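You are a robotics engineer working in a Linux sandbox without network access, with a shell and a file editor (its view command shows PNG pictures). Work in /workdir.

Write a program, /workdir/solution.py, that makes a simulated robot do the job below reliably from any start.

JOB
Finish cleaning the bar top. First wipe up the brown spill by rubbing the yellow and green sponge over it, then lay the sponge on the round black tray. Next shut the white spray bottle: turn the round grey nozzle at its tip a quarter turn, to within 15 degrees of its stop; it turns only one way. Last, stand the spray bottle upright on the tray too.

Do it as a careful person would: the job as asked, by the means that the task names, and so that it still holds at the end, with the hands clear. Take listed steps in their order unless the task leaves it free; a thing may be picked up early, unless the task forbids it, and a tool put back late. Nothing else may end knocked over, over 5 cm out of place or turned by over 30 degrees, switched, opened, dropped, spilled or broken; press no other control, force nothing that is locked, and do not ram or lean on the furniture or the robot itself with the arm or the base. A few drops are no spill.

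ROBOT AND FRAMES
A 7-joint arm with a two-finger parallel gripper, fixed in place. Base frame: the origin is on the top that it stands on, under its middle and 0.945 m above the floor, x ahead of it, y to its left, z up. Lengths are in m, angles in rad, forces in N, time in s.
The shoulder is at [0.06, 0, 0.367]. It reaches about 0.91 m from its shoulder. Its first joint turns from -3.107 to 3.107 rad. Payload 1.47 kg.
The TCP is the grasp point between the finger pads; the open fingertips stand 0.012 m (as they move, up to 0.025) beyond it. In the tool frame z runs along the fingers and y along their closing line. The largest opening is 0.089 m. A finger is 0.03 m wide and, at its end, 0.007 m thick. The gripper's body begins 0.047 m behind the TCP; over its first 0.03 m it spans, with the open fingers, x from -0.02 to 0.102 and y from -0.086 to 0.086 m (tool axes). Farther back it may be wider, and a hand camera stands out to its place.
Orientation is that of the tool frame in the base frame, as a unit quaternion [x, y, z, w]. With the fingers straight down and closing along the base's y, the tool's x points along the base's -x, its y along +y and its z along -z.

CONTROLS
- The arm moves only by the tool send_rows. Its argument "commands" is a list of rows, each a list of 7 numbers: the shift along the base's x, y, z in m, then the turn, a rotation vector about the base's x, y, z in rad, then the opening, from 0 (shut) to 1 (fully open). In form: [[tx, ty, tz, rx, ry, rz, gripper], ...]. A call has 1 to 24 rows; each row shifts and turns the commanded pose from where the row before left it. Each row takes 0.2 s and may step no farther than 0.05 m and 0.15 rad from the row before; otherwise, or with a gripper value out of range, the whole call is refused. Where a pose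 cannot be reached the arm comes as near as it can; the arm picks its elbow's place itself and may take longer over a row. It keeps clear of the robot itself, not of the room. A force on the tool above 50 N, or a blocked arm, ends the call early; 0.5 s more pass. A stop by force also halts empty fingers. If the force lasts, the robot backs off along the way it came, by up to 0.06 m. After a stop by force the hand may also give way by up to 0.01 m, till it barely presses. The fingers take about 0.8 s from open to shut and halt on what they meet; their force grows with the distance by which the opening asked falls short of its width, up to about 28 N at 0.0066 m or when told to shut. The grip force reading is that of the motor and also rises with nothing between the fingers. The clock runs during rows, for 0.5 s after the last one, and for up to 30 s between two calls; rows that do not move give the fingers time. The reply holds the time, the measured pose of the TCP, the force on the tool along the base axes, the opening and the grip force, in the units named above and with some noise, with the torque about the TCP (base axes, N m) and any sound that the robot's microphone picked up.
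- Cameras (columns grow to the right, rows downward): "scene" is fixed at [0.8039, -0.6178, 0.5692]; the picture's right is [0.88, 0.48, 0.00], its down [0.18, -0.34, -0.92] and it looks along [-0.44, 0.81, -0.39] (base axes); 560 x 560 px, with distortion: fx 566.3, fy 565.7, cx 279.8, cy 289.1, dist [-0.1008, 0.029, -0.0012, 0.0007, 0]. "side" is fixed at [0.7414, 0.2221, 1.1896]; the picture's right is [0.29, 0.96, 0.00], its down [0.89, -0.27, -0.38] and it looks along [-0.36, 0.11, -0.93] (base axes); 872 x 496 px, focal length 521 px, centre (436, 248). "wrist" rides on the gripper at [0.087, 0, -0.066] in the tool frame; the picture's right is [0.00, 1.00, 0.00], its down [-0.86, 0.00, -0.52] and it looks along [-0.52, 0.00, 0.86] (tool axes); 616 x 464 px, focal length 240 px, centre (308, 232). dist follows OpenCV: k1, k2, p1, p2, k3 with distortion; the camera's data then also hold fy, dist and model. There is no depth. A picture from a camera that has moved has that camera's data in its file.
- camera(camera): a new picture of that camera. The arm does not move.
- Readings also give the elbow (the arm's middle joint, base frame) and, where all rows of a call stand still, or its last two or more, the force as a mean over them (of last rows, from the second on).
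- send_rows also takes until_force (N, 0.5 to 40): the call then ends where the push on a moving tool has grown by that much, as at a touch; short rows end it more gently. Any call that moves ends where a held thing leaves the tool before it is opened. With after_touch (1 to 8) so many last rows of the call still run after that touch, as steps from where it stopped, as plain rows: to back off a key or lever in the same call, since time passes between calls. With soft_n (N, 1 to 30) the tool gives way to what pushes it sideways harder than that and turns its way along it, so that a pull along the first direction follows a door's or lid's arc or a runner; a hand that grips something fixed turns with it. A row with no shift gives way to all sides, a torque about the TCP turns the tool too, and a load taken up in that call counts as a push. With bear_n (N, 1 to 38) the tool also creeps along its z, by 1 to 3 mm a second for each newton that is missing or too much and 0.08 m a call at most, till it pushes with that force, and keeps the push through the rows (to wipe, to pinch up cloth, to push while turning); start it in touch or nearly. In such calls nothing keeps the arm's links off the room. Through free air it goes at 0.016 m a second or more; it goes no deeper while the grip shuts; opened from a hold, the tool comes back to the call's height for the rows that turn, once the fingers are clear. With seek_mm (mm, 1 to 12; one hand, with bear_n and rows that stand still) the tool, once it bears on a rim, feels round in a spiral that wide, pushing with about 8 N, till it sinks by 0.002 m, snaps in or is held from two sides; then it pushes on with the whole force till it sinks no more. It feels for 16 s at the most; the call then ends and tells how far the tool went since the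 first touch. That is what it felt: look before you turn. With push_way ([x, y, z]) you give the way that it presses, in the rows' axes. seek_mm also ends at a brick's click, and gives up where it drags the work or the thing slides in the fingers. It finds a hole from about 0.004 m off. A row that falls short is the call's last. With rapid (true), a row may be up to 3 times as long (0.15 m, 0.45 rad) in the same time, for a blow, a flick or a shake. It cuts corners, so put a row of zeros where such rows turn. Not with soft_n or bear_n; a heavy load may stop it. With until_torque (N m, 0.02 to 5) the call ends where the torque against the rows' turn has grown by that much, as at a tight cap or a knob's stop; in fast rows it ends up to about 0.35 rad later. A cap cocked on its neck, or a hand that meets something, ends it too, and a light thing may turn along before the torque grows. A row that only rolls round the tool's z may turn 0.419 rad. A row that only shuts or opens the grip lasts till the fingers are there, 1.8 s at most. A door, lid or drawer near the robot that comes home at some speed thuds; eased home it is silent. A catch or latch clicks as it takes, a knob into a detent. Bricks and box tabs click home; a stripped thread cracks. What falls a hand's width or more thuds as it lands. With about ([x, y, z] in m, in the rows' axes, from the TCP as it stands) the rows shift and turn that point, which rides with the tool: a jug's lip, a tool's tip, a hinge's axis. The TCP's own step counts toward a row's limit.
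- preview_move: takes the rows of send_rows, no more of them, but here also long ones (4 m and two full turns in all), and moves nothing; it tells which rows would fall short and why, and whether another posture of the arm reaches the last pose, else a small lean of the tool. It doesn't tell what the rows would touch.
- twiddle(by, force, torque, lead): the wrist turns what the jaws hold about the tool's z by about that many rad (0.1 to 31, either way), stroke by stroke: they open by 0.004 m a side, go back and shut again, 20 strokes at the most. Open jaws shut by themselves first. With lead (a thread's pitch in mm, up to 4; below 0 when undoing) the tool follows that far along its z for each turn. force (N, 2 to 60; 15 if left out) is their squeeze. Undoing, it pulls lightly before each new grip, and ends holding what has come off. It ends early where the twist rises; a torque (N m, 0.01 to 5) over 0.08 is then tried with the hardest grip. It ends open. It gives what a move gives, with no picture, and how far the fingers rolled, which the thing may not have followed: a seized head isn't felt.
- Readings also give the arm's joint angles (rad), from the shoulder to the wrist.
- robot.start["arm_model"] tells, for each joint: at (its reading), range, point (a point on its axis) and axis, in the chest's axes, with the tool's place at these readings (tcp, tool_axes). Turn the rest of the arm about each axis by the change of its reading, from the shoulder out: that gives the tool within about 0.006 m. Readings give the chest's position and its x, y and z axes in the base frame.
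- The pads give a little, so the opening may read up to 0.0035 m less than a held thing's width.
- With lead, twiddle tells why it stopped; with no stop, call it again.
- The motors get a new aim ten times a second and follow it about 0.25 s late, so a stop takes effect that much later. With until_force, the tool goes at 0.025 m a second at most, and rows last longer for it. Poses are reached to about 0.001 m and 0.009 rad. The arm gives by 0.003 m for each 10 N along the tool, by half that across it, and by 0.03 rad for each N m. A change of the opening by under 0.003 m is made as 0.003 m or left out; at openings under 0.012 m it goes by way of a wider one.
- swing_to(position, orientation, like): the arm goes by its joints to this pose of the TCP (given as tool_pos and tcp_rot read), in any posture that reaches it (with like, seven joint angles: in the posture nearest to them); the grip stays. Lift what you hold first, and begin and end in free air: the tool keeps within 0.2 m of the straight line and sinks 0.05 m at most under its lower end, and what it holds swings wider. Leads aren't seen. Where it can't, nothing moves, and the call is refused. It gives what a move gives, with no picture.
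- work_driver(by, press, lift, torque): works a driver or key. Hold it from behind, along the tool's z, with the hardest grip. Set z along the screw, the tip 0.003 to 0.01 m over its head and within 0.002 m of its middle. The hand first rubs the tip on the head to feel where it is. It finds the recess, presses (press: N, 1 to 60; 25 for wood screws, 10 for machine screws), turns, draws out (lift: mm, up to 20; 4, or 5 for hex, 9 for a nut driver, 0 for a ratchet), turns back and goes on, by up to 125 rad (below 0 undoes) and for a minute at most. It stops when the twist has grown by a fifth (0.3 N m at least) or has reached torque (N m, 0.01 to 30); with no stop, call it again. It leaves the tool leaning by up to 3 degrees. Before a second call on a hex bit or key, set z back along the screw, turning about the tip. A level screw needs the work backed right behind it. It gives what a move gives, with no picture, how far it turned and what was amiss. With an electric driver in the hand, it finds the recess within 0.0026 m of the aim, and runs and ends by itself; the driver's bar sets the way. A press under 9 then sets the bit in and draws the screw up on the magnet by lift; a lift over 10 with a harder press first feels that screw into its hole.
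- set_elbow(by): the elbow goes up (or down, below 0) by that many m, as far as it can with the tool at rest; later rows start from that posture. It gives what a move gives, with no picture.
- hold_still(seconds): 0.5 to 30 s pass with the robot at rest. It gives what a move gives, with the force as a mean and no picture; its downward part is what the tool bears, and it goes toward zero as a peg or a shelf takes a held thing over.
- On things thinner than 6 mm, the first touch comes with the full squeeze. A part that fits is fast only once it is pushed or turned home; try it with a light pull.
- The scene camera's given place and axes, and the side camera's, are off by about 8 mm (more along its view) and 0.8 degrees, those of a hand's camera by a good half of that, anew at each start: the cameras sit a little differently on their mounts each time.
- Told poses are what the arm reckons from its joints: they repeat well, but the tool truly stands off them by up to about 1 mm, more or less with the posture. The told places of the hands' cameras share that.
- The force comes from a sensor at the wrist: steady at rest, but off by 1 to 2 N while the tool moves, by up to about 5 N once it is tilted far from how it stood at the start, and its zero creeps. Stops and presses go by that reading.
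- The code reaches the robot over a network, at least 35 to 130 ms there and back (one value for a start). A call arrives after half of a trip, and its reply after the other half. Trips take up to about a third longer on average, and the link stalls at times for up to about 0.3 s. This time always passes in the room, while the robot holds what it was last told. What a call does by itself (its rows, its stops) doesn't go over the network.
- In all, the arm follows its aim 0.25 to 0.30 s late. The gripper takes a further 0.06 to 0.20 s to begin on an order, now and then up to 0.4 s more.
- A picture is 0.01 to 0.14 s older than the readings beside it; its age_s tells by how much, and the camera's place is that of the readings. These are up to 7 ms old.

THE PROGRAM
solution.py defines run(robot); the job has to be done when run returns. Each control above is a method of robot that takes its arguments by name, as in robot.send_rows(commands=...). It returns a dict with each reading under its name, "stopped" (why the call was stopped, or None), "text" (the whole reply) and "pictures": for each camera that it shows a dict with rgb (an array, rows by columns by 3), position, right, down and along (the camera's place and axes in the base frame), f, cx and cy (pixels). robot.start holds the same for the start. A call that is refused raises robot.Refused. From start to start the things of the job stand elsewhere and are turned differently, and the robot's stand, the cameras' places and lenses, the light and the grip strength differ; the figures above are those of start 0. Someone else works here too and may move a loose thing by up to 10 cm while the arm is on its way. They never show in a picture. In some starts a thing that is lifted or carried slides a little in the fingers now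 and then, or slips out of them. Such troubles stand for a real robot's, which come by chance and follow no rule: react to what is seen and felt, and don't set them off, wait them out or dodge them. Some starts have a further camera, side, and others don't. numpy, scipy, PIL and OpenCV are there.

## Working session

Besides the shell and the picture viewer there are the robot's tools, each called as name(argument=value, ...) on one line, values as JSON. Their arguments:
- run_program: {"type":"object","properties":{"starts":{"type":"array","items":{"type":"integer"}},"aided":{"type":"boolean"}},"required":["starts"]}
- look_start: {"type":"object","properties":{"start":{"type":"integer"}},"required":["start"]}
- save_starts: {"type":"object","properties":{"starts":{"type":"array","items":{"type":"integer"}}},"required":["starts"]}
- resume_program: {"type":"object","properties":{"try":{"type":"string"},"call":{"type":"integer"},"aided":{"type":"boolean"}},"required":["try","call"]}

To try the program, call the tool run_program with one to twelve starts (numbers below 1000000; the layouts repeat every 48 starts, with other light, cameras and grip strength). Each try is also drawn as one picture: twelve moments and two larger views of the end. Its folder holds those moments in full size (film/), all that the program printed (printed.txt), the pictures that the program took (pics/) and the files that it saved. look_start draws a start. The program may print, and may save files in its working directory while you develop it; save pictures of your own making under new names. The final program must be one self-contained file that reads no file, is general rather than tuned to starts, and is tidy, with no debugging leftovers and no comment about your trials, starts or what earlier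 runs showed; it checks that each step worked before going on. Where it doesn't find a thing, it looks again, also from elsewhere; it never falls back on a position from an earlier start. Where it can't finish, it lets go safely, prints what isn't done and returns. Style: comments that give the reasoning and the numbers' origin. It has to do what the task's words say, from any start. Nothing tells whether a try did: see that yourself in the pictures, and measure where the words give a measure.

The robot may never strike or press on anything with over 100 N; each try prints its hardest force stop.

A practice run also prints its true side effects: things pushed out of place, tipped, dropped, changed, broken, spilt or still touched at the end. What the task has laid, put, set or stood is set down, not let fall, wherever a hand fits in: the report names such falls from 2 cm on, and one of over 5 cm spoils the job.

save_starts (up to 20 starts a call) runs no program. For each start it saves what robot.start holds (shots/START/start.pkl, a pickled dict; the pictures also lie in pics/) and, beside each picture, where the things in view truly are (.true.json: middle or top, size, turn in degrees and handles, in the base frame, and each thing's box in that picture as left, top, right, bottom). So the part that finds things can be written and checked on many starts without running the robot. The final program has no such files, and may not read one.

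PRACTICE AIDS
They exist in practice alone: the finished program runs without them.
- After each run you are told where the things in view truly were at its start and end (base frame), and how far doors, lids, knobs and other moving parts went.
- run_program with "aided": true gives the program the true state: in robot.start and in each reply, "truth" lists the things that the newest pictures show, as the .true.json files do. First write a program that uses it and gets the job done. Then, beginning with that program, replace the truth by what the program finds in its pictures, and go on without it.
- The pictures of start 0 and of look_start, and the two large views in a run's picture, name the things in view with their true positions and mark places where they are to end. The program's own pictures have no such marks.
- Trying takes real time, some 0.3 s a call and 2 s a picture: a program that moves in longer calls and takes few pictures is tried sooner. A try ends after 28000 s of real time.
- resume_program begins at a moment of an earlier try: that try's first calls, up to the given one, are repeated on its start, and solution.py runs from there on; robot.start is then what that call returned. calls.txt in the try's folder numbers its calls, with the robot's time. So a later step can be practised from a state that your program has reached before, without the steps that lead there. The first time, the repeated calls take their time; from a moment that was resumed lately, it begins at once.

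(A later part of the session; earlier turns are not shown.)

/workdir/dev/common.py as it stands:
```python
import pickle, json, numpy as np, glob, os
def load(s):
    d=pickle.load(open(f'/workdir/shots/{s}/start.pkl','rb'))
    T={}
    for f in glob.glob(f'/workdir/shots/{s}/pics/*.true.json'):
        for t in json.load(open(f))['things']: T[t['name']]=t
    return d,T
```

```bash
cd /workdir/dev; sed -n 1,380p p50_job.py
```

```text
# ---------------------------------------------------------------- grips and ways

CAMERA_PLACE = np.array([0.087, 0, -0.066])
# Things are best seen 12 degrees above the picture's middle, clear of the fingers.
SIGHT_LINE = np.array([-0.33, 0, 0.944])
CARRY = TRAY_RIM + 0.018         # loads ride just above the tray's rim
CARRY_POSES = 9
SPONGE_TURNS = np.radians(np.arange(-200, 201, 25))   # by which it may turn on its way
SPONGE_GRIP = 0.039              # squashes the 0.06 m sponge with about 7 N
SPONGE_BALLS = np.array([(x, y, 0.016, 0.018) for x in (-.03, 0, .03) for y in (-.015, .015)])
PRESS_GAP = 0.025                # both fingertips fit on the sponge
NOZZLE_GAP = 0.042               # 0.009 m to spare on each side
# Where they hold the neck, the fingers' backs are level with the trigger's tip and
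# would hook it if opened. So they come and go lower down, by these steps of opening
# and depth, which follow the shoulder as it widens from the 0.031 m neck.
NECK_STEPS = ((0.039, 0.005), (0.046, 0.011), (0.058, 0.014))
NECK_GAP, NECK_DUCK = NECK_STEPS[-1]


def camera_poses(target, distances, elevations, azimuths):
    """Tool poses that aim the camera at a point, and the azimuth of each."""
    poses, sides = [], []
    for distance, elevation, azimuth in product(distances, np.radians(elevations), azimuths):
        out = np.cos(elevation) * heading(azimuth) + np.sin(elevation) * EZ
        level = tool_frame(-out, heading(azimuth + np.pi / 2))
        for roll in np.radians(np.arange(0, 360, 60)):
            rot = level @ turn(EZ, roll) @ tool_frame(SIGHT_LINE, EY).T
            poses.append((target + distance * out - rot @ CAMERA_PLACE, rot))
            sides.append(azimuth)
    return poses, np.array(sides)


def sameness(sides, taken):
    """A cost for looking again from within 70 degrees of a side already taken."""
    return sum(0.04 * np.maximum(0, 1.2 - abs(wrap(sides - side))) for side in taken)


def holding(thing, grip):
    """The tool's pose, for a grip given in the thing's own frame."""
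    return thing.to_base(grip[0]), turn(EZ, thing.yaw) @ grip[1]


def carry_places(start, goal, bow=0.0):
    """A level way from above one place to above another, bowed to one side."""
    way = (goal.place - start.place) * LEVEL
    aside = bow * np.cross(EZ, way) / (np.linalg.norm(way) + 0.01)
    return [Thing(start.place * LEVEL + CARRY * EZ + share * way + np.sin(np.pi * share) * aside,
                  start.yaw + share * (goal.yaw - start.yaw))
            for share in np.linspace(0, 1, CARRY_POSES)]


def lowest_corner(rot, gap):
    """From the TCP to the middle between the fingertips' lowest corners."""
    side = -np.sign(np.round(rot[2, 0], 6)) * FINGER_WIDTH / 2
    return rot @ np.array([side, 0, fingertip(gap)])


def sponge_grips():
    """Grips across the sponge's width, leaning up to 30 degrees along it, with their
    costs. The tips stay 0.009 m above its underside: it squashes 0.005 m in wiping."""
    for lean, flip in product(np.radians([0, 15, -15, 30, -30]), (1, -1)):
        rot = tool_frame(np.sin(lean) * EX - np.cos(lean) * EZ, flip * EY)
        pads = -(fingertip(SPONGE_GRIP) - 0.011) * rot[:, 2]
        height = 0.009 - lowest_corner(rot, SPONGE_GRIP)[2]
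        yield (pads * LEVEL + height * EZ, rot), 0.012 * abs(lean)


def wipe_track(spill, yaw):
    """Zigzag of sponge places over the spill's points. It moves broadside on,
    in lanes a third of its length apart, and its middle reaches the spill's ends."""
    frame = Thing(spill.mean(0), yaw)
    own = frame.to_own(spill)
    low, high = own.min(0), own.max(0)
    middle = (low + high) / 2
    half = max((high[0] - low[0]) / 2 - 0.024, 0.004)
    stroke = max((high[1] - low[1]) / 2, 0.025)
    lanes = np.linspace(-half, half, int(np.ceil(2 * half / 0.032)) + 1)
    return [Thing(frame.to_base(middle + [lane, end * (-1) ** k * stroke, 0]), yaw)
            for k, lane in enumerate(lanes) for end in (-1, 1)]


def nozzle_grip(slant, roll, flip):
    """Pads on the nozzle's sides, in the bottle's frame. Slant 0 comes from the
    front, 90 degrees square to the axis; the whole is rolled about the axis. The
    fingers' leading corner stays 0.003 m short of the head."""
    along = np.cos(slant) * EX - np.sin(slant) * EZ
    across = np.sin(slant) * EX + np.cos(slant) * EZ
    past_axis = 0.009 * np.cos(2 * slant) if slant else FINGER_WIDTH / 2
    corner = np.array([NOZZLE_ROOT - 0.003, 0, past_axis])
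    tcp = corner - FINGER_WIDTH / 2 * across - fingertip(2 * NOZZLE_RADIUS) * along
    return NOZZLE_Z * EZ + turn(EX, roll) @ tcp, turn(EX, roll) @ tool_frame(along, flip * EY)


def neck_grips():
    """Nearly level grips on the neck, with their costs. Should the bottle slide, it
    stays between the fingers up to its head. The more they dip, the more askew it
    hangs; and beyond 75 degrees from the tail, one of them comes near the trigger."""
    for side, dip in product(np.radians(np.arange(-120, 121, 15)), np.radians([0, 6, 12, 20])):
        along = -np.cos(dip) * heading(side) - np.sin(dip) * EZ
        rot = tool_frame(along, heading(side + np.pi / 2))
        by_trigger = max(0, abs(side) - np.radians(75))
        if by_trigger * dip < 0.2:
            yield (NECK_Z * EZ - 0.011 * along, rot), 0.15 * dip ** 2 + 0.025 * by_trigger ** 2


# ---------------------------------------------------------------- the job

class Job:
    """Each step begins with a free hand, or with the sponge in it, and raises
    Trouble where its own checks fail."""

    TRIES = 5

    def __init__(self, robot):
        self.arm = Arm(robot.start)
        self.room = Room(self.arm)
        self.hand = Hand(robot, self.arm, self.room)
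        self.offsets = cycle((0, 0.25, -0.25, 0.12, -0.12))   # no two sweeps alike
        self.views = []          # the pictures that the map is made from
        self.spill = None        # points all over it, as first seen
        self.wet = None          # those still to be wiped
        self.holds, self.grip = "", None     # what is held, and how, in its own frame
        self.unloaded = 0.0      # what the hand reads without the bottle
        self.nozzle = 90         # degrees that it has still to turn
        self.least_match = 0.5   # of a picture that shows the bottle in its place
        self.alarm = None        # the pose and match when one last did not

    def attempt(self, step):
        """Run a step. After trouble: let go, look at things anew, and try again."""
        for again in range(self.TRIES):
            try:
                if again and self.room.clutter is not None:
                    self.map_room()
                step()
                return True
            except Trouble as trouble:
                print(f"{step.__name__}: {trouble}")
                with suppress(Trouble):
                    self.let_go()
        return False

    def plan(self, paths, stages, costs=0.0, from_here=False):
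        now = self.hand.posture
        return self.room.plan(paths, stages, now, np.array(costs), now if from_here else None)

    # ------------------------------------------------------------ looking

    def look_from(self, poses, costs):
        """Take a picture from the best of these poses; gives it and the index."""
        plan = self.plan([[pose] for pose in poses], [Stage(self.hand.gap)], costs)
        if plan is None:
            raise Trouble("no place to look from")
        self.hand.travel(plan.posture)
        return self.hand.picture(), plan.index

    def overview(self, place, count=2):
        """Pictures of a place's surroundings from high up, from different sides."""
        azimuths = (np.arange(8) + self.room.random.random()) * np.pi / 4
        poses, sides = camera_poses(place * LEVEL + 0.12 * EZ, (0.4, 0.5), (50, 70), azimuths)
        views, taken = [], []
        for _ in range(count):
            view, index = self.look_from(poses, sameness(sides, taken))
            views.append(view)
            taken.append(sides[index])
        return views

    def sweep(self):
        """Pictures of all that lies within reach, from about 0.65 m up: out along
        an inner arc and back along an outer one. The hand is rolled and leant
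        differently for each, which the camera's calibration needs."""
        hand, offset = self.hand, next(self.offsets)
        if self.room.clutter is None and hand.pose[0][2] < 0.52:
            hand.move([shifted(hand.pose, (0.52 - hand.pose[0][2]) * EZ)], speed=0.15)
        way = 1 if hand.posture[0] > 0 else -1
        inner = [(way * (turned + offset), -0.55, 0, 1.9, -0.3 * roll, 1.7, roll) for turned, roll
                 in zip((1.0, 0.5, 0, -0.5, -1.0), way * np.array([-1.5, 0, 1.5, 0, -1.5]))]
        outer = [(way * (turned + offset), 0.35, 0, 1.05, -0.25 * roll, 1.5, roll) for turned, roll
                 in zip((-0.95, -0.5, 0, 0.5, 0.95), way * np.array([0, -1.0, 0, 1.0, 0]))]
        views = []
        for posture in inner + outer:
            hand.travel(np.array(posture, float))
            views.append(hand.picture())
        return views

    def survey(self):
        """Calibrate the camera, find the four things and map the rest."""
        room = self.room
        self.hand.grip(MAX_GAP)
        self.views.clear()
        self.views = views = self.sweep()
        if not self.hand.mount.calibrate(views):
            raise Trouble("the camera could not be calibrated")
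        room.tray = find_tray(views) or room.tray
        room.bottle = find_bottle(views) or room.bottle
        room.sponge = find_sponge(views, room.tray) or room.sponge
        if self.spill is None:
            self.spill = self.wet = find_spill(views)
        things = dict(tray=room.tray, bottle=room.bottle, sponge=room.sponge, spill=self.spill)
        missing = [name for name, thing in things.items() if thing is None]
        if missing:
            raise Trouble("not found: " + ", ".join(missing))
        self.map_room()

    def map_room(self):
        """Look round the two things that are to be gripped, and map the clutter."""
        room = self.room
        by_bottle = self.overview(room.bottle.place)
        room.bottle = find_bottle(by_bottle, room.bottle) or room.bottle
        by_sponge = self.overview(room.sponge.place)
        room.sponge = find_sponge(by_sponge, room.tray) or room.sponge
        self.views = self.views[:14] + by_bottle + by_sponge      # the first survey's all stay
        room.clutter = map_clutter(self.views, room, self.spill)

    def relocate(self, find, last, name):
        """Look for a thing round its last place, then everywhere."""
        for look in (lambda: self.overview(last.place), lambda: self.overview(last.place, 3), self.sweep):
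            thing = find(look())
            if thing is not None:
                return thing
        raise Trouble(f"the {name} is not to be seen")

    def see_sponge(self, views=None):
        """Update the sponge, by default from where the hand is; tells whether
        that shows it lying as thought, as nearly as a grip needs."""
        room, before = self.room, self.room.sponge
        find = partial(find_sponge, tray=room.tray)
        seen = find(views or [self.hand.picture()])
        if seen is None:
            room.sponge = self.relocate(find, before, "sponge")
            return False
        turned = wrap(seen.yaw - before.yaw, np.pi)
        room.sponge = seen._replace(yaw=before.yaw + turned)
        return (level_distance(seen.place, before.place) < 0.012 and abs(turned) < 0.2
                and sponge_size(seen.rest)[2] == sponge_size(before.rest)[2])

    def see_tray(self):
        """Update the tray, and the sponge on it, from above; gives the pictures."""
        room = self.room
        views = self.overview(room.tray.place)
        room.tray = find_tray(views, room.tray) or self.relocate(find_tray, room.tray, "tray")
        self.see_sponge(views)
        return views

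    def on_tray(self, thing):
        """Whether the sponge or the bottle, 0.11 m long at most, is within the rim."""
        return (level_distance(thing.place, self.room.tray.place) < TRAY_RADIUS - 0.065
                and thing.rest in ("flat", "flipped"))

    # ------------------------------------------------------------ holding and letting go

    def held_thing(self):
        """Where the held thing is now, going by the grip."""
        pos, rot = self.hand.pose
        own = rot @ self.grip[1].T
        return Thing(pos - own @ self.grip[0], np.arctan2(own[1, 0], own[0, 0]))

    def resting(self, thing):
        """The thing as it would rest on the bar or the tray below it."""
        inside = level_distance(thing.place, self.room.tray.place) < TRAY_RADIUS
        return thing._replace(place=thing.place * LEVEL + inside * TRAY_FLOOR * EZ)

    def lower(self, touch):
        """Lower the held thing till what is under it bears on it with this force.
        It may have slid in the fingers, so the whole way is felt for."""
        hand, here = self.hand, self.held_thing()
        lowest = shifted(hand.pose, self.resting(here).place - here.place - 0.005 * EZ)
        hanging = hand.load()
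        for _ in range(3):
            # The reading is noisy in motion, so a stop is confirmed at rest.
            stopped = hand.follow([lowest], speed=0.012, until_force=touch)
            if not stopped or hanging - hand.load() > 0.4 * touch:
                return

    def let_go(self):
        """Set down what is held, if anything, and draw the hand back from it."""
        hand, room = self.hand, self.room
        if not self.holds:
            return
        out = (self.held_thing().place - room.tray.place) * LEVEL
        off_rim = np.linalg.norm(out) - TRAY_RADIUS
        held = self.has_sponge() if self.holds == "sponge" else hand.gap > 0.01
        if held and abs(off_rim) < 0.07:
            hand.follow([shifted(hand.pose, (np.copysign(0.07, off_rim) - off_rim) * unit(out))],
                        until_force=5)
        if held:
            # The bottle weighs 8 N: most of that, so that it stands flat.
            self.lower(2.5 if self.holds == "sponge" else 5.5)
        thing, holds, self.holds = self.resting(self.held_thing()), self.holds, ""
        if holds == "sponge":
            room.sponge = thing
            hand.grip(SPONGE[1] + 0.018)
            hand.move([shifted(hand.pose, 0.07 * EZ)])
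        else:
            room.bottle = thing
            self.leave_neck(holding(thing, self.grip))

    def leave_neck(self, pose):
        """Open by steps while sinking between trigger and shoulder, then withdraw.
        Barely open, the fingers still steady the bottle as it rocks upright."""
        hand = self.hand
        for gap, duck in NECK_STEPS:
            hand.grip(gap)
            hand.follow([shifted(pose, -duck * EZ)], speed=0.03)
        for duck in (NECK_DUCK, NECK_DUCK + 0.004):
            low = shifted(pose, -duck * EZ)
            hand.follow([low, backed_off(low, 0.03)], speed=0.025)
            if hand.load() - self.unloaded < 1.5:
                break
            hand.follow([low], speed=0.025)       # it has caught: try a little lower
        hand.move([backed_off(low, 0.07)], speed=0.05)

    # ------------------------------------------------------------ the sponge

    def sponge_places(self):
        """Places for the sponge on the tray, with their costs: on the half
        that is away from the bottle, which leaves that a free way in."""
        tray = self.room.tray.place
        away = np.arctan2(*(tray - self.room.bottle.place)[1::-1])
        return [(tray + 0.075 * heading(away + side) + TRAY_FLOOR * EZ, 0.004 * abs(side))
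                for side in np.radians([0, 45, -45, 90, -90])]

    def errand(self, yaw):
        """The outermost places that the sponge has to reach next, turned this way."""
        if not len(self.wet):
            return [Thing(self.room.tray.place + TRAY_FLOOR * EZ, yaw)]
        track = wipe_track(self.wet, yaw)
        return track[:2] + track[-2:]

    def plan_pickup(self, sponge):
        """The best grip on a sponge lying there for its errand, and its plan; or None twice."""
        paths, costs, grips = [], [], []
        for turned in SPONGE_TURNS:
            errand = self.errand(sponge.yaw + turned)
            places = [sponge] + carry_places(sponge, errand[0]) + errand
            for grip, cost in sponge_grips():
                path = [holding(place, grip) for place in places]
                paths.append([shifted(path[0], 0.065 * EZ)] + path)
                costs.append(cost + 0.003 * abs(turned))
                grips.append(grip)
        stages = [Stage(MAX_GAP, touch="bar")] * 2 + [Stage(SPONGE_GRIP, touch="bar")] * (len(places) - 1)
        plan = self.plan(paths, stages, costs)
        return plan and grips[plan.index], plan

    def take_sponge(self):
        """Get the sponge into the fingers, first drawing it out to where they fit."""
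        room = self.room
        for _ in range(15):
            if room.sponge.rest in ("side", "end"):
                self.topple_sponge()
                continue
            grip, plan = self.plan_pickup(room.sponge)
            clearance = plan.clearance if plan else 0
            if clearance < 0.03 and self.drag_sponge(self.roomier_place(clearance)):
                continue
            if plan is None:
                raise Trouble("the sponge is out of reach")
            if self.pick_up(grip, plan.posture):
                return
        raise Trouble("the sponge could not be picked up")

    def pick_up(self, grip, posture):
        hand = self.hand
        hand.grip(MAX_GAP)
        hand.travel(posture)
        if not self.see_sponge():
            return False
        pose = holding(self.room.sponge, grip)
        hand.move([shifted(pose, 0.04 * EZ)])
        if not hand.follow([pose], speed=0.025, until_force=6):
            hand.grip(SPONGE_GRIP)
            if self.has_sponge():
                self.holds, self.grip = "sponge", grip
                hand.follow([shifted(pose, CARRY * EZ)], speed=0.06)
                if self.has_sponge():
                    return True
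            self.holds = ""
            hand.grip(MAX_GAP)
        hand.move([shifted(pose, 0.065 * EZ)])
        self.see_sponge()
        return False
```

```bash
cd /workdir/dev; sed -n 380,730p p50_job.py; cat fault.py mkfault.py spy.py
```

```text
        return False

    def has_sponge(self):
        """Empty fingers at this opening read no force."""
        return self.hand.squeeze > 2.5 and self.hand.gap > SPONGE_GRIP - 0.004

    def check_sponge(self):
        if not self.has_sponge():
            raise Trouble("the sponge slipped out")

    def roomier_place(self, clearance):
        """The nearest place on the way to the spill (or to the tray's middle, if it is
        in there) where the sponge can be gripped with room to spare; else the best."""
        sponge, tray, best = self.room.sponge, self.room.tray.place, None
        aim = tray if level_distance(sponge.place, tray) < TRAY_RADIUS else self.spill.mean(0)
        way = unit((aim - sponge.place) * LEVEL)
        for distance in np.arange(0.03, level_distance(aim, sponge.place), 0.025):
            there = sponge._replace(place=sponge.place + distance * way)
            dry = box_distance(there.to_own(self.wet), -SPONGE / 2, SPONGE / 2).min(initial=1)
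            if clearance > 0.045 or dry < (0.003 if clearance else -0.01):
                break
            _, plan = self.plan_pickup(there)
            if plan and plan.clearance > clearance + 0.004:
                best, clearance = there.place, plan.clearance
        return best

    def drag_sponge(self, goal):
        """Draw the sponge towards a place under two fingertips: the hand reaches
        farther that way, and fits into tighter corners. False if it cannot."""
        if goal is None:
            return False
        place = self.room.sponge.place
        way, distance = unit(goal - place), np.linalg.norm(goal - place)
        # Pressed behind its middle it slides; pressed ahead of it, it slowly rolls
        # over, so that is done only for want of reach, and for a short way.
        return any(self.press_and_draw(place + ahead * way + SPONGE[2] * EZ, way * min(most, distance + 0.006))
                   for ahead, most in ((-0.008, 1), (-0.008, 0.06), (-0.001, 0.04), (0.007, 0.025), (0.014, 0.018)))

    def topple_sponge(self):
        """Roll a sponge that stands on a narrow side back onto a broad one."""
        sponge = self.room.sponge
        height, across = sponge_size(sponge.rest)[2], heading(sponge.yaw + np.pi / 2)
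        inward = np.sign(across @ (self.room.tray.place - sponge.place)) * across
        if not any(self.press_and_draw(sponge.place + 0.008 * way + height * EZ, height * way)
                   for way in (inward, -inward)):
            raise Trouble("the sponge stands on its side, out of reach")

    def press_and_draw(self, point, stroke):
        """Press on the sponge at this point and draw along; False if out of reach."""
        hand, room, paths, costs = self.hand, self.room, [], []
        outward = np.arctan2(*(point - self.arm.shoulder)[1::-1])
        for side, lean, flip in product(np.radians([0, 15, -15, 35, -35, 90, -90, 135, -135, 180]),
                                        np.radians([12, 25, 35, 43, 50, 58]), (1, -1)):
            rot = tool_frame(np.sin(lean) * heading(outward + side) - np.cos(lean) * EZ,
                             flip * heading(outward + side + np.pi / 2))
            pose = (point - 0.005 * EZ - lowest_corner(rot, PRESS_GAP), rot)
            drawn = [shifted(pose, share * stroke) for share in np.linspace(0, 1, 6)]
            paths.append([shifted(drawn[0], 0.05 * EZ)] + drawn + [shifted(drawn[-1], 0.05 * EZ)])
            costs.append(0.01 * lean + 0.01 * (rot[2, 0] < 0))    # the camera sees more from above
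        plan = self.plan(paths, [Stage(PRESS_GAP, touch="bar")] * 8, costs)
        if plan is None:
            return False
        hand.grip(PRESS_GAP)
        hand.travel(plan.posture)
        before = room.sponge
        if self.see_sponge():
            pressed = shifted(paths[plan.index][1], room.sponge.place - before.place)
            hand.move([shifted(pressed, 0.017 * EZ)])
            hand.follow([shifted(pressed, -0.004 * EZ)], speed=0.02, until_force=3)
            hand.follow([shifted(hand.pose, stroke)], speed=0.05, bear_n=4, push_way=[0, 0, -1])
            hand.move([shifted(hand.pose, 0.05 * EZ)])
            room.sponge = room.sponge._replace(place=room.sponge.place + stroke)
            self.see_sponge()
        return True

    def sponge_stage(self, touch=""):
        centres = (SPONGE_BALLS[:, :3] - self.grip[0]) @ self.grip[1]
        return Stage(SPONGE_GRIP, np.column_stack([centres, SPONGE_BALLS[:, 3]]), touch)

    def carry_sponge(self, errands, costs):
        """Carry the sponge low over the bar to above the start of the best
        of these errands (lists of places); gives that start."""
        hand, here, last = self.hand, self.held_thing(), CARRY_POSES - 1
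        paths = [[holding(place, self.grip) for place in carry_places(here, errand[0]) + errand]
                 for errand in errands]
        stages = [self.sponge_stage("bar")] * len(paths[0])
        plan = self.plan(paths, stages, costs, from_here=True)
        if plan and plan.clearance > TIGHT:
            hand.move(paths[plan.index][:CARRY_POSES])
        else:
            # The arm needs another posture or a way round.
            plan = self.plan([path[last:] for path in paths], stages[last:], costs)
            if plan is None:
                raise Trouble("no way to carry the sponge")
            hand.travel(plan.posture, self.sponge_stage())
        self.check_sponge()
        return errands[plan.index][0]

    def wipe(self):
        """Rub over the spill, there and back, till no brown is left."""
        hand = self.hand
        if not self.holds:
            self.take_sponge()
        for _ in range(3):
            yaw = self.held_thing().yaw
            start = self.carry_sponge([self.errand(yaw + turned) for turned in SPONGE_TURNS],
                                      0.003 * abs(SPONGE_TURNS))
            track = [holding(place, self.grip) for place in wipe_track(self.wet, start.yaw)]
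            hand.move([shifted(track[0], 0.02 * EZ)])
            hand.follow([shifted(track[0], -0.004 * EZ)], speed=0.02, until_force=3)
            self.check_sponge()
            # 6 N keeps the whole underside on the bar and the fingertips off it.
            hand.follow(track[1:] + track[-2::-1], speed=0.06, origin=track[0],
                        bear_n=6, push_way=[0, 0, -1])
            self.check_sponge()
            hand.move([shifted(hand.pose, CARRY * EZ)], speed=0.06)
            left, share_seen = spill_remains(self.look_past_sponge(), self.spill)
            if len(left):
                self.wet = left
            elif share_seen > 0.85:
                break
        else:
            print("After three rubbings the bar could not be seen to be quite clean.")
        self.wet = np.zeros((0, 3))

    def look_past_sponge(self):
        """Pictures of the spill's place with the sponge held low, from two places,
        since a lamp's glare can hide brown from one."""
        hand, middle, views = self.hand, self.spill.mean(0), []
        rot = hand.pose[1]
        sight = rot @ np.array([-0.18, 0, 0.984])    # 21 degrees above the picture's middle
        options = list(product((0.2, 0.25), (0.06, 0.03, 0)))
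        for side in (-1, 1, 0):
            poses = [(middle + sight * height / sight[2] + side * aside * rot[:, 1] - rot @ CAMERA_PLACE, rot)
                     for height, aside in options]
            paths = [[between(hand.pose, pose, share) for share in (1 / 3, 2 / 3, 1)] for pose in poses]
            plan = len(views) < 2 and self.plan(paths, [self.sponge_stage()] * 3,
                                                [0.2 * (h - a) for h, a in options], from_here=True)
            if plan:
                hand.move([poses[plan.index]])
                self.check_sponge()
                views.append(hand.picture())
        return views or [hand.picture()]

    def lay_sponge(self):
        hand, room = self.hand, self.room
        if not self.holds:
            self.take_sponge()
        for _ in range(3):
            yaw = self.held_thing().yaw
            options = list(product(self.sponge_places(), np.radians([0, 40, -40, 80, -80])))
            goal = self.carry_sponge([[Thing(place, yaw + turned)] for (place, _), turned in options],
                                     [cost + 0.003 * abs(turned) for (_, cost), turned in options])
            room.tray = find_tray([hand.picture()], room.tray) or room.tray
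            if level_distance(goal.place, room.tray.place) < TRAY_FLAT - 0.055:
                break
        self.check_sponge()
        self.let_go()
        self.see_sponge()
        if not self.on_tray(room.sponge):
            raise Trouble("the sponge does not lie on the tray")

    # ------------------------------------------------------------ the bottle

    def study_bottle(self, taken):
        """Fix the bottle's pose from two close views, best a little ahead of its
        sides, where nozzle and trigger show; gives them. `taken` gathers their sides."""
        room, views = self.room, []
        self.hand.grip(NOZZLE_GAP)
        for _ in range(7):
            bottle = room.bottle
            poses, sides = camera_poses(bottle.to_base([-0.025, 0, 0.24]), (0.19, 0.23), (30, 50),
                                        bottle.yaw + np.radians(np.arange(40, 321, 20)))
            off_best = abs(abs(wrap(sides - bottle.yaw)) - np.radians(105))
            view, index = self.look_from(poses, 0.006 * off_best + sameness(sides, taken))
            taken.append(sides[index])
            views.append(view)
            found = find_bottle(views, bottle)
            if found is None or min(bottle_match([v], as_seen(v, found)) for v in views) < 0.5:
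                # It has been moved meanwhile, or one of the views is poor.
                found = find_bottle([view], bottle)
                views = [view] if found else []
            room.bottle = found or self.relocate(partial(find_bottle, guess=bottle), bottle, "bottle")
            if len(views) == 2:
                break
        else:
            raise Trouble("the bottle's pose is unclear")
        if self.alarm and level_distance(*(b.to_base([NOZZLE_TIP, 0, 0]) for b in (self.alarm[0], found))) < 0.003:
            # It had not moved: from there, its edges merely show less well.
            self.least_match = self.alarm[1] - 0.05
        self.alarm = None
        return views

    def bottle_in_place(self):
        """Whether a picture from here shows the bottle where it is thought to be."""
        view, bottle = self.hand.picture(), self.room.bottle
        match = bottle_match([view], as_seen(view, bottle))
        if match < self.least_match:
            self.alarm = bottle, match
            self.room.bottle = find_bottle([view], bottle) or bottle
        return match >= self.least_match

    def read_nozzle(self):
        """Look at the bottle, and at the nozzle's labels once it has been turned.
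        They read true to 5 degrees; the fingers' own roll is the better measure,
        unless two pairs of views show that the nozzle has not followed it."""
        taken = []
        views = self.study_bottle(taken)
        if self.nozzle == 90:
            return
        scores = 0.4 * np.exp(-((np.arange(91) - self.nozzle) / 10) ** 2)
        scores += nozzle_scores(views, self.room.bottle)
        if abs(scores.argmax() - self.nozzle) > 8:
            scores += nozzle_scores(self.study_bottle(taken), self.room.bottle)
        # Labels that show clearly score about 1.5 a pair, burnt-out ones next to nothing.
        if abs(scores.argmax() - self.nozzle) > 8 and scores.max() > 0.5:
            self.nozzle = scores.argmax()

    def shut_nozzle(self):
        """Turn the nozzle till its OFF label is on top."""
        for _ in range(8):
            self.read_nozzle()
            if self.nozzle < 6:
                return
            # Where the arm cannot swing through it all, it takes a second grip.
            if not any(self.turn_nozzle(np.radians(self.nozzle) / strokes) for strokes in (1, 2, 3)):
                raise Trouble("the nozzle is out of reach")
        raise Trouble("the nozzle does not follow the fingers")

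    def turn_nozzle(self, angle):
        """One stroke, anticlockwise as seen from the front, which is the way from
        the OFF label to the top. False if the arm cannot make it."""
        hand, bottle, paths, costs = self.hand, self.room.bottle, [], []
        # The closing line never goes past upright, to keep off the trigger.
        firsts = np.linspace(angle - np.pi / 2, np.pi / 2, int((np.pi - angle) / 0.25) + 1)
        for slant, first, flip in product(np.radians([90, 68, 45, 22, 0]), firsts, (1, -1)):
            arc = [holding(bottle, nozzle_grip(slant, roll, flip)) for roll in np.linspace(first, first - angle, 9)]
            paths.append([backed_off(arc[0], 0.05)] + arc + [backed_off(arc[-1], 0.05)])
            costs.append(0.008 * abs(np.sin(2 * slant)) + 0.004 * abs(first - angle / 2) + 0.003 * (flip < 0))
        plan = self.plan(paths, [Stage(NOZZLE_GAP, touch="bottle")] * 11, costs)
        if plan is None:
            return False
        ready, *arc, _ = paths[plan.index]
        hand.grip(NOZZLE_GAP)
        hand.travel(plan.posture)
        hand.move([ready])
        if not self.bottle_in_place():
            return True
        if not hand.follow([arc[0]], speed=0.04) and self.bottle_in_place():
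            hand.follow([arc[0]])
            hand.grip(0)
            if abs(hand.gap - 2 * NOZZLE_RADIUS) < 0.004:
                # At the stop the twist would begin to tip the bottle.
                hand.follow(arc[1:], spin=0.3, origin=arc[0], until_torque=0.3)
                self.nozzle -= np.degrees(np.linalg.norm(pose_change(arc[0], hand.pose)[1]))
            hand.grip(NOZZLE_GAP)
        hand.move([backed_off(hand.pose, 0.05)], speed=0.05)
        return True

    def bottle_ways(self):
        """Ways for the bottle to places on the tray's level part, opposite the sponge,
        with their costs. A way is bowed where the straight one passes too near a thing."""
        room, tray = self.room, self.room.tray.place + TRAY_FLOOR * EZ
        away = np.arctan2(*(tray - room.sponge.place)[1::-1])

        def tightness(way):
            """By how much each place falls short of 0.025 m of clearance."""
            centres = np.array([place.to_base(BOTTLE_BALLS[:, :3]) for place in way])
            free = np.min([room.clutter_distance(centres), room.sponge_distance(centres),
                           box_distance(centres, *PLATE)], 0)
            return np.maximum(0, 0.025 - (free - BOTTLE_BALLS[:, 3]).min(1))

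        for (radius, side), turned in product(((0.06, 0), (0.08, 0.7), (0.08, -0.7), (0.09, 0)),
                                              np.radians([0, 40, -40, 80, -80, 120, -120])):
            goal = Thing(tray + radius * heading(away + side), room.bottle.yaw + turned)
            ways = [carry_places(room.bottle, goal, bow) + [goal] for bow in (0, 0.06, -0.06, 0.12, -0.12)]
            way = min(ways, key=lambda way: round(tightness(way)[1:].max(), 2))
            first, *later = tightness(way)
            if max(later) < max(0.02, first):
                yield way, (max(later) + 0.003 * abs(turned) + 0.03 * radius
                            + 0.03 * level_distance(goal.place, room.bottle.place))

    def stand_bottle(self):
        """Carry the bottle by its neck, level and low, and set it on the tray."""
        hand, room = self.hand, self.room
        self.see_tray()
        if not self.on_tray(room.sponge):
            self.lay_sponge()
        self.study_bottle([])
        paths, costs, grips = [], [], []
        for (way, way_cost), (grip, grip_cost) in product(self.bottle_ways(), neck_grips()):
            *carry, last = [holding(place, grip) for place in way]
            first, last = (shifted(pose, -NECK_DUCK * EZ) for pose in (holding(room.bottle, grip), last))
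            paths.append([backed_off(first, 0.07), first, *carry, last, backed_off(last, 0.07)])
            costs.append(way_cost + grip_cost)
            grips.append(grip)
        stages = ([Stage(NECK_GAP, touch="bottle")] * 2 + [Stage(NECK_WIDTH, carrying_bottle=True)] * CARRY_POSES
                  + [Stage(NECK_GAP, carrying_bottle=True)] * 2)
        plan = paths and self.plan(paths, stages, costs)
        if not plan:
            raise Trouble("no way to carry the bottle to the tray")
        ready, low, *carry = paths[plan.index][:-2]
        hand.grip(NECK_GAP)
        hand.travel(plan.posture)
        hand.move([ready])
        if not self.bottle_in_place():
            raise Trouble("the bottle has been moved")
        self.unloaded = hand.load()
        if not hand.follow([low], speed=0.04):
            for gap, duck in NECK_STEPS[-2::-1]:
                hand.follow([shifted(low, (NECK_DUCK - duck) * EZ)], speed=0.03)
                hand.grip(gap)
            hand.grip(0)         # the pads ride up the shoulder as they take the weight
        if not -0.004 < hand.gap - NECK_WIDTH < 0.009:
            hand.grip(NECK_GAP)
            hand.move([low, ready], speed=0.04)
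            raise Trouble("the fingers missed the bottle's neck")
        self.holds, self.grip = "bottle", grips[plan.index]
        for way in (carry[:1], carry[1:]):
            hand.move(way, speed=0.06, spin=0.3)
            if hand.load() - self.unloaded < 4:
                raise Trouble("the bottle's weight is not on the hand")
        self.let_go()

    def inspect(self):
        """With the hand well away, see that both things are on the tray; else put that right."""
        room = self.room
        for _ in range(3):
            find = partial(find_bottle, guess=room.bottle)
            room.bottle = self.resting(find(self.see_tray()) or self.relocate(find, room.bottle, "upright bottle"))
            if not self.on_tray(room.sponge):
                self.lay_sponge()
            elif not self.on_tray(room.bottle):
                self.stand_bottle()
            else:
                return
        raise Trouble("the things do not stay on the tray")


def run(robot):
    job = Job(robot)
    steps = [(job.survey, "finding the things"), (job.wipe, "wiping up the spill"),
             (job.lay_sponge, "laying the sponge on the tray"), (job.shut_nozzle, "shutting the nozzle"),
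             (job.stand_bottle, "standing the bottle on the tray"),
             (job.inspect, "making sure that sponge and bottle are on the tray")]
    for k, (step, _) in enumerate(steps):
        if not job.attempt(step):
            print("Not done:", "; ".join(name for _, name in steps[k:]))
            return
    print("The spill is wiped up, the nozzle is shut, and sponge and bottle are on the tray.")
PLAN={'0.372 0.121 0.409': [('sponge', -0.06, 0.03, 0.5), ('drop_carry', 0.5, 0.085), ('early', -0.05, 0.07, 0.4)], '0.199 0.414 0.491': [('tray', -0.06, 0.07, 0), ('nozzle', 0.02, 0.05, 0.3), ('drop_wipe', 0.3, 0.085)], '0.071 0.449 0.461': [('drop_lay', 0.55, 0.085), ('neck', 0.04, -0.04, 0.3)], '0.442 0.160 0.451': [('drop_bottle', 0.3, 0.06), ('drop_lay', 0.3, 0.085)], '0.245 -0.392 0.451': [('tray2', 0.05, 0.06, 0), ('nozzle', -0.008, 0.008, 0)], '0.393 -0.153 0.445': [('drop_bottle', 0.7, 0.045), ('neck', -0.012, 0.005, 0)]}

FAULTS=[]
def _due(name):
    for f in FAULTS:
        if f[0]==name:FAULTS.remove(f);builtins.print('FAULT',f);print('FAULT',f);return f
def _shift(t,f):return t._replace(place=t.place+np.array([f[1],f[2],0]),yaw=t.yaw+f[3])
def _hook(method,name,attr):
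    g=getattr(Job,method)
    def h(s,*a,**k):
        f=_due(name)
        if f:setattr(s.room,attr,_shift(getattr(s.room,attr),f))
        return g(s,*a,**k)
    h.__name__=method;setattr(Job,method,h)
_hook('wipe','sponge','sponge');_hook('turn_nozzle','nozzle','bottle');_hook('lay_sponge','tray','tray');_hook('shut_nozzle','early','bottle')
_bw=Job.bottle_ways
def _b(s):
    f=_due('neck')
    if f:s.room.bottle=_shift(s.room.bottle,f)
    f=_due('tray2')
    if f:s.room.tray=_shift(s.room.tray,f);s.room.sponge=_shift(s.room.sponge,f)
    return _bw(s)
Job.bottle_ways=_b
_send=Hand.send
def _s(s,steps,**o):
    fr=sys._getframe(1);names=[]
    while fr is not None:names.append(fr.f_code.co_name);fr=fr.f_back
    j=JOB[0];name=None
    if j.holds=='sponge' and len(steps)>5:
        if 'carry_sponge' in names:name='drop_lay' if 'lay_sponge' in names else 'drop_carry'
        elif 'bear_n' in o:name='drop_wipe'
    if j.holds=='bottle' and len(steps)>12 and 'let_go' not in names:name='drop_bottle'
    f=name and _due(name)
    if not f:return _send(s,steps,**o)
    k=max(1,int(f[1]*len(steps)));_send(s,steps[:k],**o);keep=s.opening
    s.opening=f[2];_send(s,np.zeros((2,6)))
    if len(f)>3:_send(s,[np.r_[f[3],0,0,0]]*2)
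    if name=='drop_wipe':
        _send(s,[[0,0,.02,0,0,0]]*2+list(steps[k:k+6]));k+=6
    s.opening=keep;_send(s,np.zeros((2,6)))
    if name=='drop_wipe':_send(s,[[0,0,-.02,0,0,0]]*2)
    return _send(s,steps[k:],**o)
Hand.send=_s
_run2=run
def run(robot):
    FAULTS[:]=PLAN['%.3f %.3f %.3f'%tuple(robot.start['tool_pos'])]
    _run2(robot)
import common,sys,json
plan=eval(sys.argv[1]);T={}
for n,f in plan.items():
    S,_=common.load(n);T['%.3f %.3f %.3f'%tuple(S['tool_pos'])]=f
assert len(T)==len(plan)
open('fault.py','w').write('PLAN=%r\n'%T+'''
FAULTS=[]
def _due(name):
    for f in FAULTS:
        if f[0]==name:FAULTS.remove(f);builtins.print('FAULT',f);print('FAULT',f);return f
def _shift(t,f):return t._replace(place=t.place+np.array([f[1],f[2],0]),yaw=t.yaw+f[3])
def _hook(method,name,attr):
    g=getattr(Job,method)
    def h(s,*a,**k):
        f=_due(name)
        if f:setattr(s.room,attr,_shift(getattr(s.room,attr),f))
        return g(s,*a,**k)
    h.__name__=method;setattr(Job,method,h)
_hook('wipe','sponge','sponge');_hook('turn_nozzle','nozzle','bottle');_hook('lay_sponge','tray','tray');_hook('shut_nozzle','early','bottle')
_bw=Job.bottle_ways
def _b(s):
    f=_due('neck')
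    if f:s.room.bottle=_shift(s.room.bottle,f)
    f=_due('tray2')
    if f:s.room.tray=_shift(s.room.tray,f);s.room.sponge=_shift(s.room.sponge,f)
    return _bw(s)
Job.bottle_ways=_b
_send=Hand.send
def _s(s,steps,**o):
    fr=sys._getframe(1);names=[]
    while fr is not None:names.append(fr.f_code.co_name);fr=fr.f_back
    j=JOB[0];name=None
    if j.holds=='sponge' and len(steps)>5:
        if 'carry_sponge' in names:name='drop_lay' if 'lay_sponge' in names else 'drop_carry'
        elif 'bear_n' in o:name='drop_wipe'
    if j.holds=='bottle' and len(steps)>12 and 'let_go' not in names:name='drop_bottle'
    f=name and _due(name)
    if not f:return _send(s,steps,**o)
    k=max(1,int(f[1]*len(steps)));_send(s,steps[:k],**o);keep=s.opening
    s.opening=f[2];_send(s,np.zeros((2,6)))
    if len(f)>3:_send(s,[np.r_[f[3],0,0,0]]*2)
    if name=='drop_wipe':
        _send(s,[[0,0,.02,0,0,0]]*2+list(steps[k:k+6]));k+=6
    s.opening=keep;_send(s,np.zeros((2,6)))
    if name=='drop_wipe':_send(s,[[0,0,-.02,0,0,0]]*2)
    return _send(s,steps[k:],**o)
Hand.send=_s
_run2=run
def run(robot):
    FAULTS[:]=PLAN['%.3f %.3f %.3f'%tuple(robot.start['tool_pos'])]
    _run2(robot)
''')
import pickle,time,sys,builtins,io
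import faulthandler,resource
_OUT=open('spy.txt','w',buffering=1)
faulthandler.enable(_OUT)
def print(*a,**k):
    builtins.print(*a,file=_OUT,**k)
    f=sys._getframe(1)
    if f.f_code.co_name in ('attempt','wipe','run') or 'LOOSE' in str(a[0]) and 'sponge' not in str(a):builtins.print(*a,**k)
np.set_printoptions(precision=3,suppress=True,linewidth=200)
if 'TRUTH' not in globals():TRUTH={}
LOG=[];JOB=[]
_ji=Job.__init__
def _j(s,r):JOB[:]=[s];_ji(s,r)
Job.__init__=_j
def _truth(r):
    for t in r.get('truth',[]) or []:
        o=TRUTH.get(t['name'])
        if o and t['name'] in ('sponge','spray bottle','round tray','coaster','spirit measure','plain tall glass','sugar dish','lemon-lime soda can','sugar-rimmed glass') and np.linalg.norm(np.array(o['centre'])-t['centre'])>.006:print('      TRUTH moved' if JOB and (JOB[0].holds and JOB[0].holds in t['name']) else '      TRUTH LOOSE',t['name'],o['centre'],'->',t['centre'],t.get('tilt',''))
        TRUTH[t['name']]=t
class Spy:
    def __init__(s,r):s.r=r;s.start=r.start;s.Refused=r.Refused;_truth(r.start);s.last=r.start;s.n=0
    def __getattr__(s,name):
        def f(**k):
            r=getattr(s.r,name)(**k);s.n+=1;_truth(r)
            fr=sys._getframe(1);names=[]
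            while fr is not None and len(names)<3:
                if type(fr.f_locals.get('self')).__name__=='Job':names.append(fr.f_code.co_name)
                fr=fr.f_back
            who='<'.join(names)
            if name=='camera':
                LOG.append(dict(n=s.n,who=who,pic={a:b for a,b in r['pictures'][k['camera']].items() if a!='rgb'},png=cv2.imencode('.png',r['pictures'][k['camera']]['rgb'])[1],q=s.last['joint angles'],tool=(np.array(s.last['tool_pos']),Rotation.from_quat(s.last['tcp_rot']).as_matrix()),gap=s.last['finger_gap'],truth=dict(TRUTH),seen=[t['name'] for t in r.get('truth',[]) or []]));print(s.n,who,'PIC',len(LOG)-1,_rss())
            else:
                s.last=r
                extra=[l[:120] for l in r['text'].split('\n') if not l.startswith(('t:','tool_pos','tcp_rot','ft_f','wrist_t','finger_g','gripper_f','joint a','elbow','chest','joints allow','mean force','stopped in'))]
                if name!='hold_still' or extra or 'stand_b' in who:print(s.n,who,name,'t',r['t'],r['tool_pos'],'F',r['ft_force'],'M',r.get('wrist_torque'),'gap',r['finger_gap'],r['gripper_force'],'dq %.3f'%np.linalg.norm(JOB[0].arm.balls(np.array(r['joint angles']),hand_balls(.05))[0]-JOB[0].arm.balls(np.array(k['like']),hand_balls(.05))[0],axis=1)[4:].max() if 'like' in k else '',(r['stopped'] or '')[:70],extra or '')
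                if 'like' in k and abs(np.array(r['joint angles'])-k['like']).max()>.2:print('    like',np.array(k['like']),'got',np.array(r['joint angles']))
            return r
        return f
_run=run
_plan=Room.plan
def _p(self,paths,stages,now,costs=0.0,start=None):
    t=time.time();r=_plan(self,paths,stages,now,costs,start);print('    plan',sys._getframe(2).f_code.co_name,len(paths),r and (int(r.index),round(float(r.clearance),3),r.posture),'%.1fs'%(time.time()-t));return r
Room.plan=_p
def _log(name,show):
    f=globals()[name]
    def g(*a,**k):
        r=f(*a,**k);print('    '+name,show(r));return r
    globals()[name]=g
_fb=lambda t:t and (t.place,round(float(np.degrees(t.yaw)),1),t.rest)
for _n in ('find_tray','find_bottle','find_sponge'):_log(_n,_fb)
_log('find_spill',lambda p:None if p is None else (len(p),p.mean(0)))
_log('spill_remains',lambda r:(len(r[0]),r[1]))
_log('nozzle_scores',lambda r:(int(r.argmax()),round(float(r.max()),2)))
_bm=bottle_match
def bottle_match(v,b):
    r=_bm(v,b)
    if sys._getframe(1).f_code.co_name=='bottle_in_place':print('    match %.2f'%r)
    return r
def run(robot):
    try:_run(Spy(robot))
    finally:
        pickle.dump(dict(log=LOG,start={k:v for k,v in robot.start.items() if k!='pictures'}),open('log.pkl','wb'))
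        print('END',_rss())
```

```bash
cd /workdir; ls; d=$(ls -d */020_start1013 2>/dev/null || find . -name '020_start1013' -maxdepth 3); echo $d; ls $d $d/film; grep -n "FAULT" $d/spy.txt; awk '/drop_bottle/{f=1} f{print; n++} n>45{exit}' $d/spy.txt | cut -c1-230
```

```text
__pycache__
dev
pics
runs
shots
solution.py
start0
runs/020_start1013
runs/020_start1013:
calls.txt
film
film.png
log.pkl
pics
printed.txt
solution.py
spy.txt

runs/020_start1013/film:
00_0s.png
01_23s.png
02_53s.png
03_97s.png
04_130s.png
05_169s.png
06_216s.png
07_277s.png
08_344s.png
09_477s.png
10_591s.png
11_698s.png
83:FAULT ('drop_lay', 0.3, 0.085)
237:FAULT ('drop_bottle', 0.3, 0.06)
FAULT ('drop_bottle', 0.3, 0.06)
      TRUTH moved spray bottle [0.812, -0.037, 0.178] -> [0.774, 0.052, 0.178] 0
199 stand_bottle<attempt send_rows t 331.0 [0.7627, 0.0522, 0.236] F [-1.6, 2.5, -7.3] M [-0.11, 0.12, -0.38] gap 0.0308 27.9   
      TRUTH moved spray bottle [0.774, 0.052, 0.178] -> [0.769, 0.026, 0.141] 10
200 stand_bottle<attempt send_rows t 332.7 [0.7624, 0.0526, 0.2346] F [-1.6, 2.4, -7.5] M [0.15, 0.05, -0.36] gap 0.0601 0.9   
201 stand_bottle<attempt send_rows t 334.2 [0.7625, 0.0525, 0.2353] F [-1.4, 2.5, -1.5] M [0.16, 0.05, -0.37] gap 0.0601 26.7   
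      TRUTH LOOSE sponge [0.56, 0.362, 0.02] -> [0.495, 0.441, 0.02] 
      TRUTH LOOSE round tray [0.6, 0.3, 0.012] -> [0.534, 0.386, 0.012] 0
      TRUTH moved spray bottle [0.77, 0.025, 0.142] -> [0.692, 0.253, 0.142] 12
      TRUTH LOOSE lemon-lime soda can [0.375, 0.295, 0.05] -> [0.357, 0.29, 0.05] 0
202 stand_bottle<attempt send_rows t 339.5 [0.6705, 0.2765, 0.235] F [-1.1, 1.6, -1.6] M [0.0, -0.07, -0.41] gap 0.0605 27.2   
203 stand_bottle<attempt hold_still t 340.6 [0.671, 0.2762, 0.235] F [-1.1, 1.5, -1.7] M [0.0, -0.07, -0.41] gap 0.0605 27.4   
204 stand_bottle<attempt hold_still t 341.7 [0.6709, 0.2762, 0.2349] F [-1.0, 1.6, -1.5] M [0.0, -0.07, -0.41] gap 0.0605 27.5   
stand_bottle: the bottle's weight is not on the hand
207 lower<let_go<attempt send_rows t 345.8 [0.6714, 0.2764, 0.2334] F [-0.5, 2.4, 0.1] M [0.09, -0.27, -0.43] gap 0.0605 27.2  stopped in row 6: the force on the tool changed by as much as was aske 
210 lower<let_go<attempt send_rows t 349.5 [0.6711, 0.2766, 0.2334] F [-0.7, 2.2, 0.0] M [0.01, -0.16, -0.41] gap 0.0605 27.6  stopped in row 4: the force on the tool changed by as much as was aske 
213 lower<let_go<attempt send_rows t 353.1 [0.6719, 0.2769, 0.2334] F [-1.2, 1.7, 0.2] M [-0.06, -0.06, -0.4] gap 0.0605 27.5  stopped in row 4: the force on the tool changed by as much as was aske 
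216 leave_neck<let_go<attempt send_rows t 357.2 [0.671, 0.2764, 0.2334] F [0.0, 2.3, 1.0] M [0.07, -0.32, -0.4] gap 0.0605 27.3   
217 leave_neck<let_go<attempt send_rows t 359.3 [0.6762, 0.2801, 0.2185] F [1.1, 3.8, 33.7] M [-0.28, -0.54, -0.36] gap 0.0608 28.2   
218 leave_neck<let_go<attempt send_rows t 360.4 [0.6762, 0.2801, 0.2185] F [1.2, 3.8, 33.6] M [-0.28, -0.54, -0.39] gap 0.0608 28.1   
      TRUTH LOOSE spray bottle [0.696, 0.256, 0.14] -> [0.686, 0.268, 0.141] 18
219 leave_neck<let_go<attempt send_rows t 362.5 [0.6754, 0.2721, 0.1851] F [1.1, -0.8, 3.1] M [-0.47, -0.32, -0.29] gap 0.0488 11.0  stopped in row 5: the held thing left the tool; the commanded pose is  
220 leave_neck<let_go<attempt send_rows t 364.5 [0.6755, 0.2722, 0.1856] F [-0.9, 1.7, 2.6] M [-0.14, -0.14, -0.43] gap 0.0585 0.1   
      TRUTH LOOSE spray bottle [0.688, 0.263, 0.141] -> [0.685, 0.271, 0.141] 19
221 leave_neck<let_go<attempt send_rows t 365.3 [0.6716, 0.2798, 0.1868] F [-0.1, 1.7, 6.2] M [-0.19, -0.24, -0.37] gap 0.0585 0.7   
      TRUTH LOOSE spray bottle [0.685, 0.271, 0.141] -> [0.665, 0.254, 0.143] 18
222 leave_neck<let_go<attempt send_rows t 367.6 [0.649, 0.2578, 0.1855] F [-0.9, 2.0, 6.4] M [-0.2, -0.24, -0.51] gap 0.0585 0.9   
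      TRUTH LOOSE spray bottle [0.664, 0.254, 0.143] -> [0.635, 0.223, 0.14] 26
225 leave_neck<let_go<attempt send_rows t 371.4 [0.6169, 0.2329, 0.188] F [-0.9, 1.8, -1.5] M [-0.16, -0.16, -0.43] gap 0.0581 0.2   
    plan look_from 192 (24, 0.055, array([-0.83 ,  0.111,  0.554,  2.554, -1.412, -0.809,  0.561])) 0.2s
      TRUTH LOOSE spray bottle [0.635, 0.223, 0.14] -> [0.571, 0.14, 0.246] 24
226 look_from<overview<map_room swing_to t 373.2 [0.5772, 0.1851, 0.3003] F [-2.8, 1.0, -7.8] M [0.23, 0.03, -0.46] gap 0.0581 0.5 dq 0.003  
      TRUTH LOOSE spray bottle [0.571, 0.14, 0.246] -> [0.505, 0.083, 0.266] 17
227 look_from<overview<map_room swing_to t 374.7 [0.5046, 0.1127, 0.3158] F [-1.7, 1.4, -8.5] M [0.13, -0.09, -0.3] gap 0.0577 0.1 dq 0.006  
      TRUTH LOOSE spray bottle [0.505, 0.083, 0.266] -> [0.536, 0.094, 0.215] 17
229 look_from<overview<map_room PIC 39 rss 501 peak 530
    plan look_from 192 (65, 0.055, array([-0.177,  0.34 ,  1.108,  1.738, -0.94 ,  1.147,  0.935])) 0.2s
stand_bottle: swing_to was refused: it found no way there; nothing moved
    plan look_from 192 (30, 0.055, array([-1.381,  0.402,  1.118,  2.403, -1.736, -0.593,  0.686])) 0.2s
      TRUTH LOOSE spray bottle [0.536, 0.094, 0.215] -> [0.561, 0.1, 0.209] 12
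230 look_from<overview<map_room swing_to t 378.1 [0.518, 0.1007, 0.3163] F [-1.5, 1.6, -8.4] M [-0.1, 0.15, -0.28] gap 0.0573 0.0 dq 0.011  
232 look_from<overview<map_room PIC 40 rss 501 peak 530
    plan look_from 192 (22, 0.055, array([-0.331,  0.439,  1.373,  1.846, -1.089,  1.186, -0.062])) 0.2s
      TRUTH LOOSE spray bottle [0.559, 0.104, 0.208] -> [0.812, 0.213, 0.027] 93
      TRUTH LOOSE plain tall glass [0.885, 0.37, 0.113] -> [0.889, 0.376, 0.113] 0
      TRUTH LOOSE coaster [0.835, 0.205, 0.003] -> [0.901, 0.153, 0.006] 4
```

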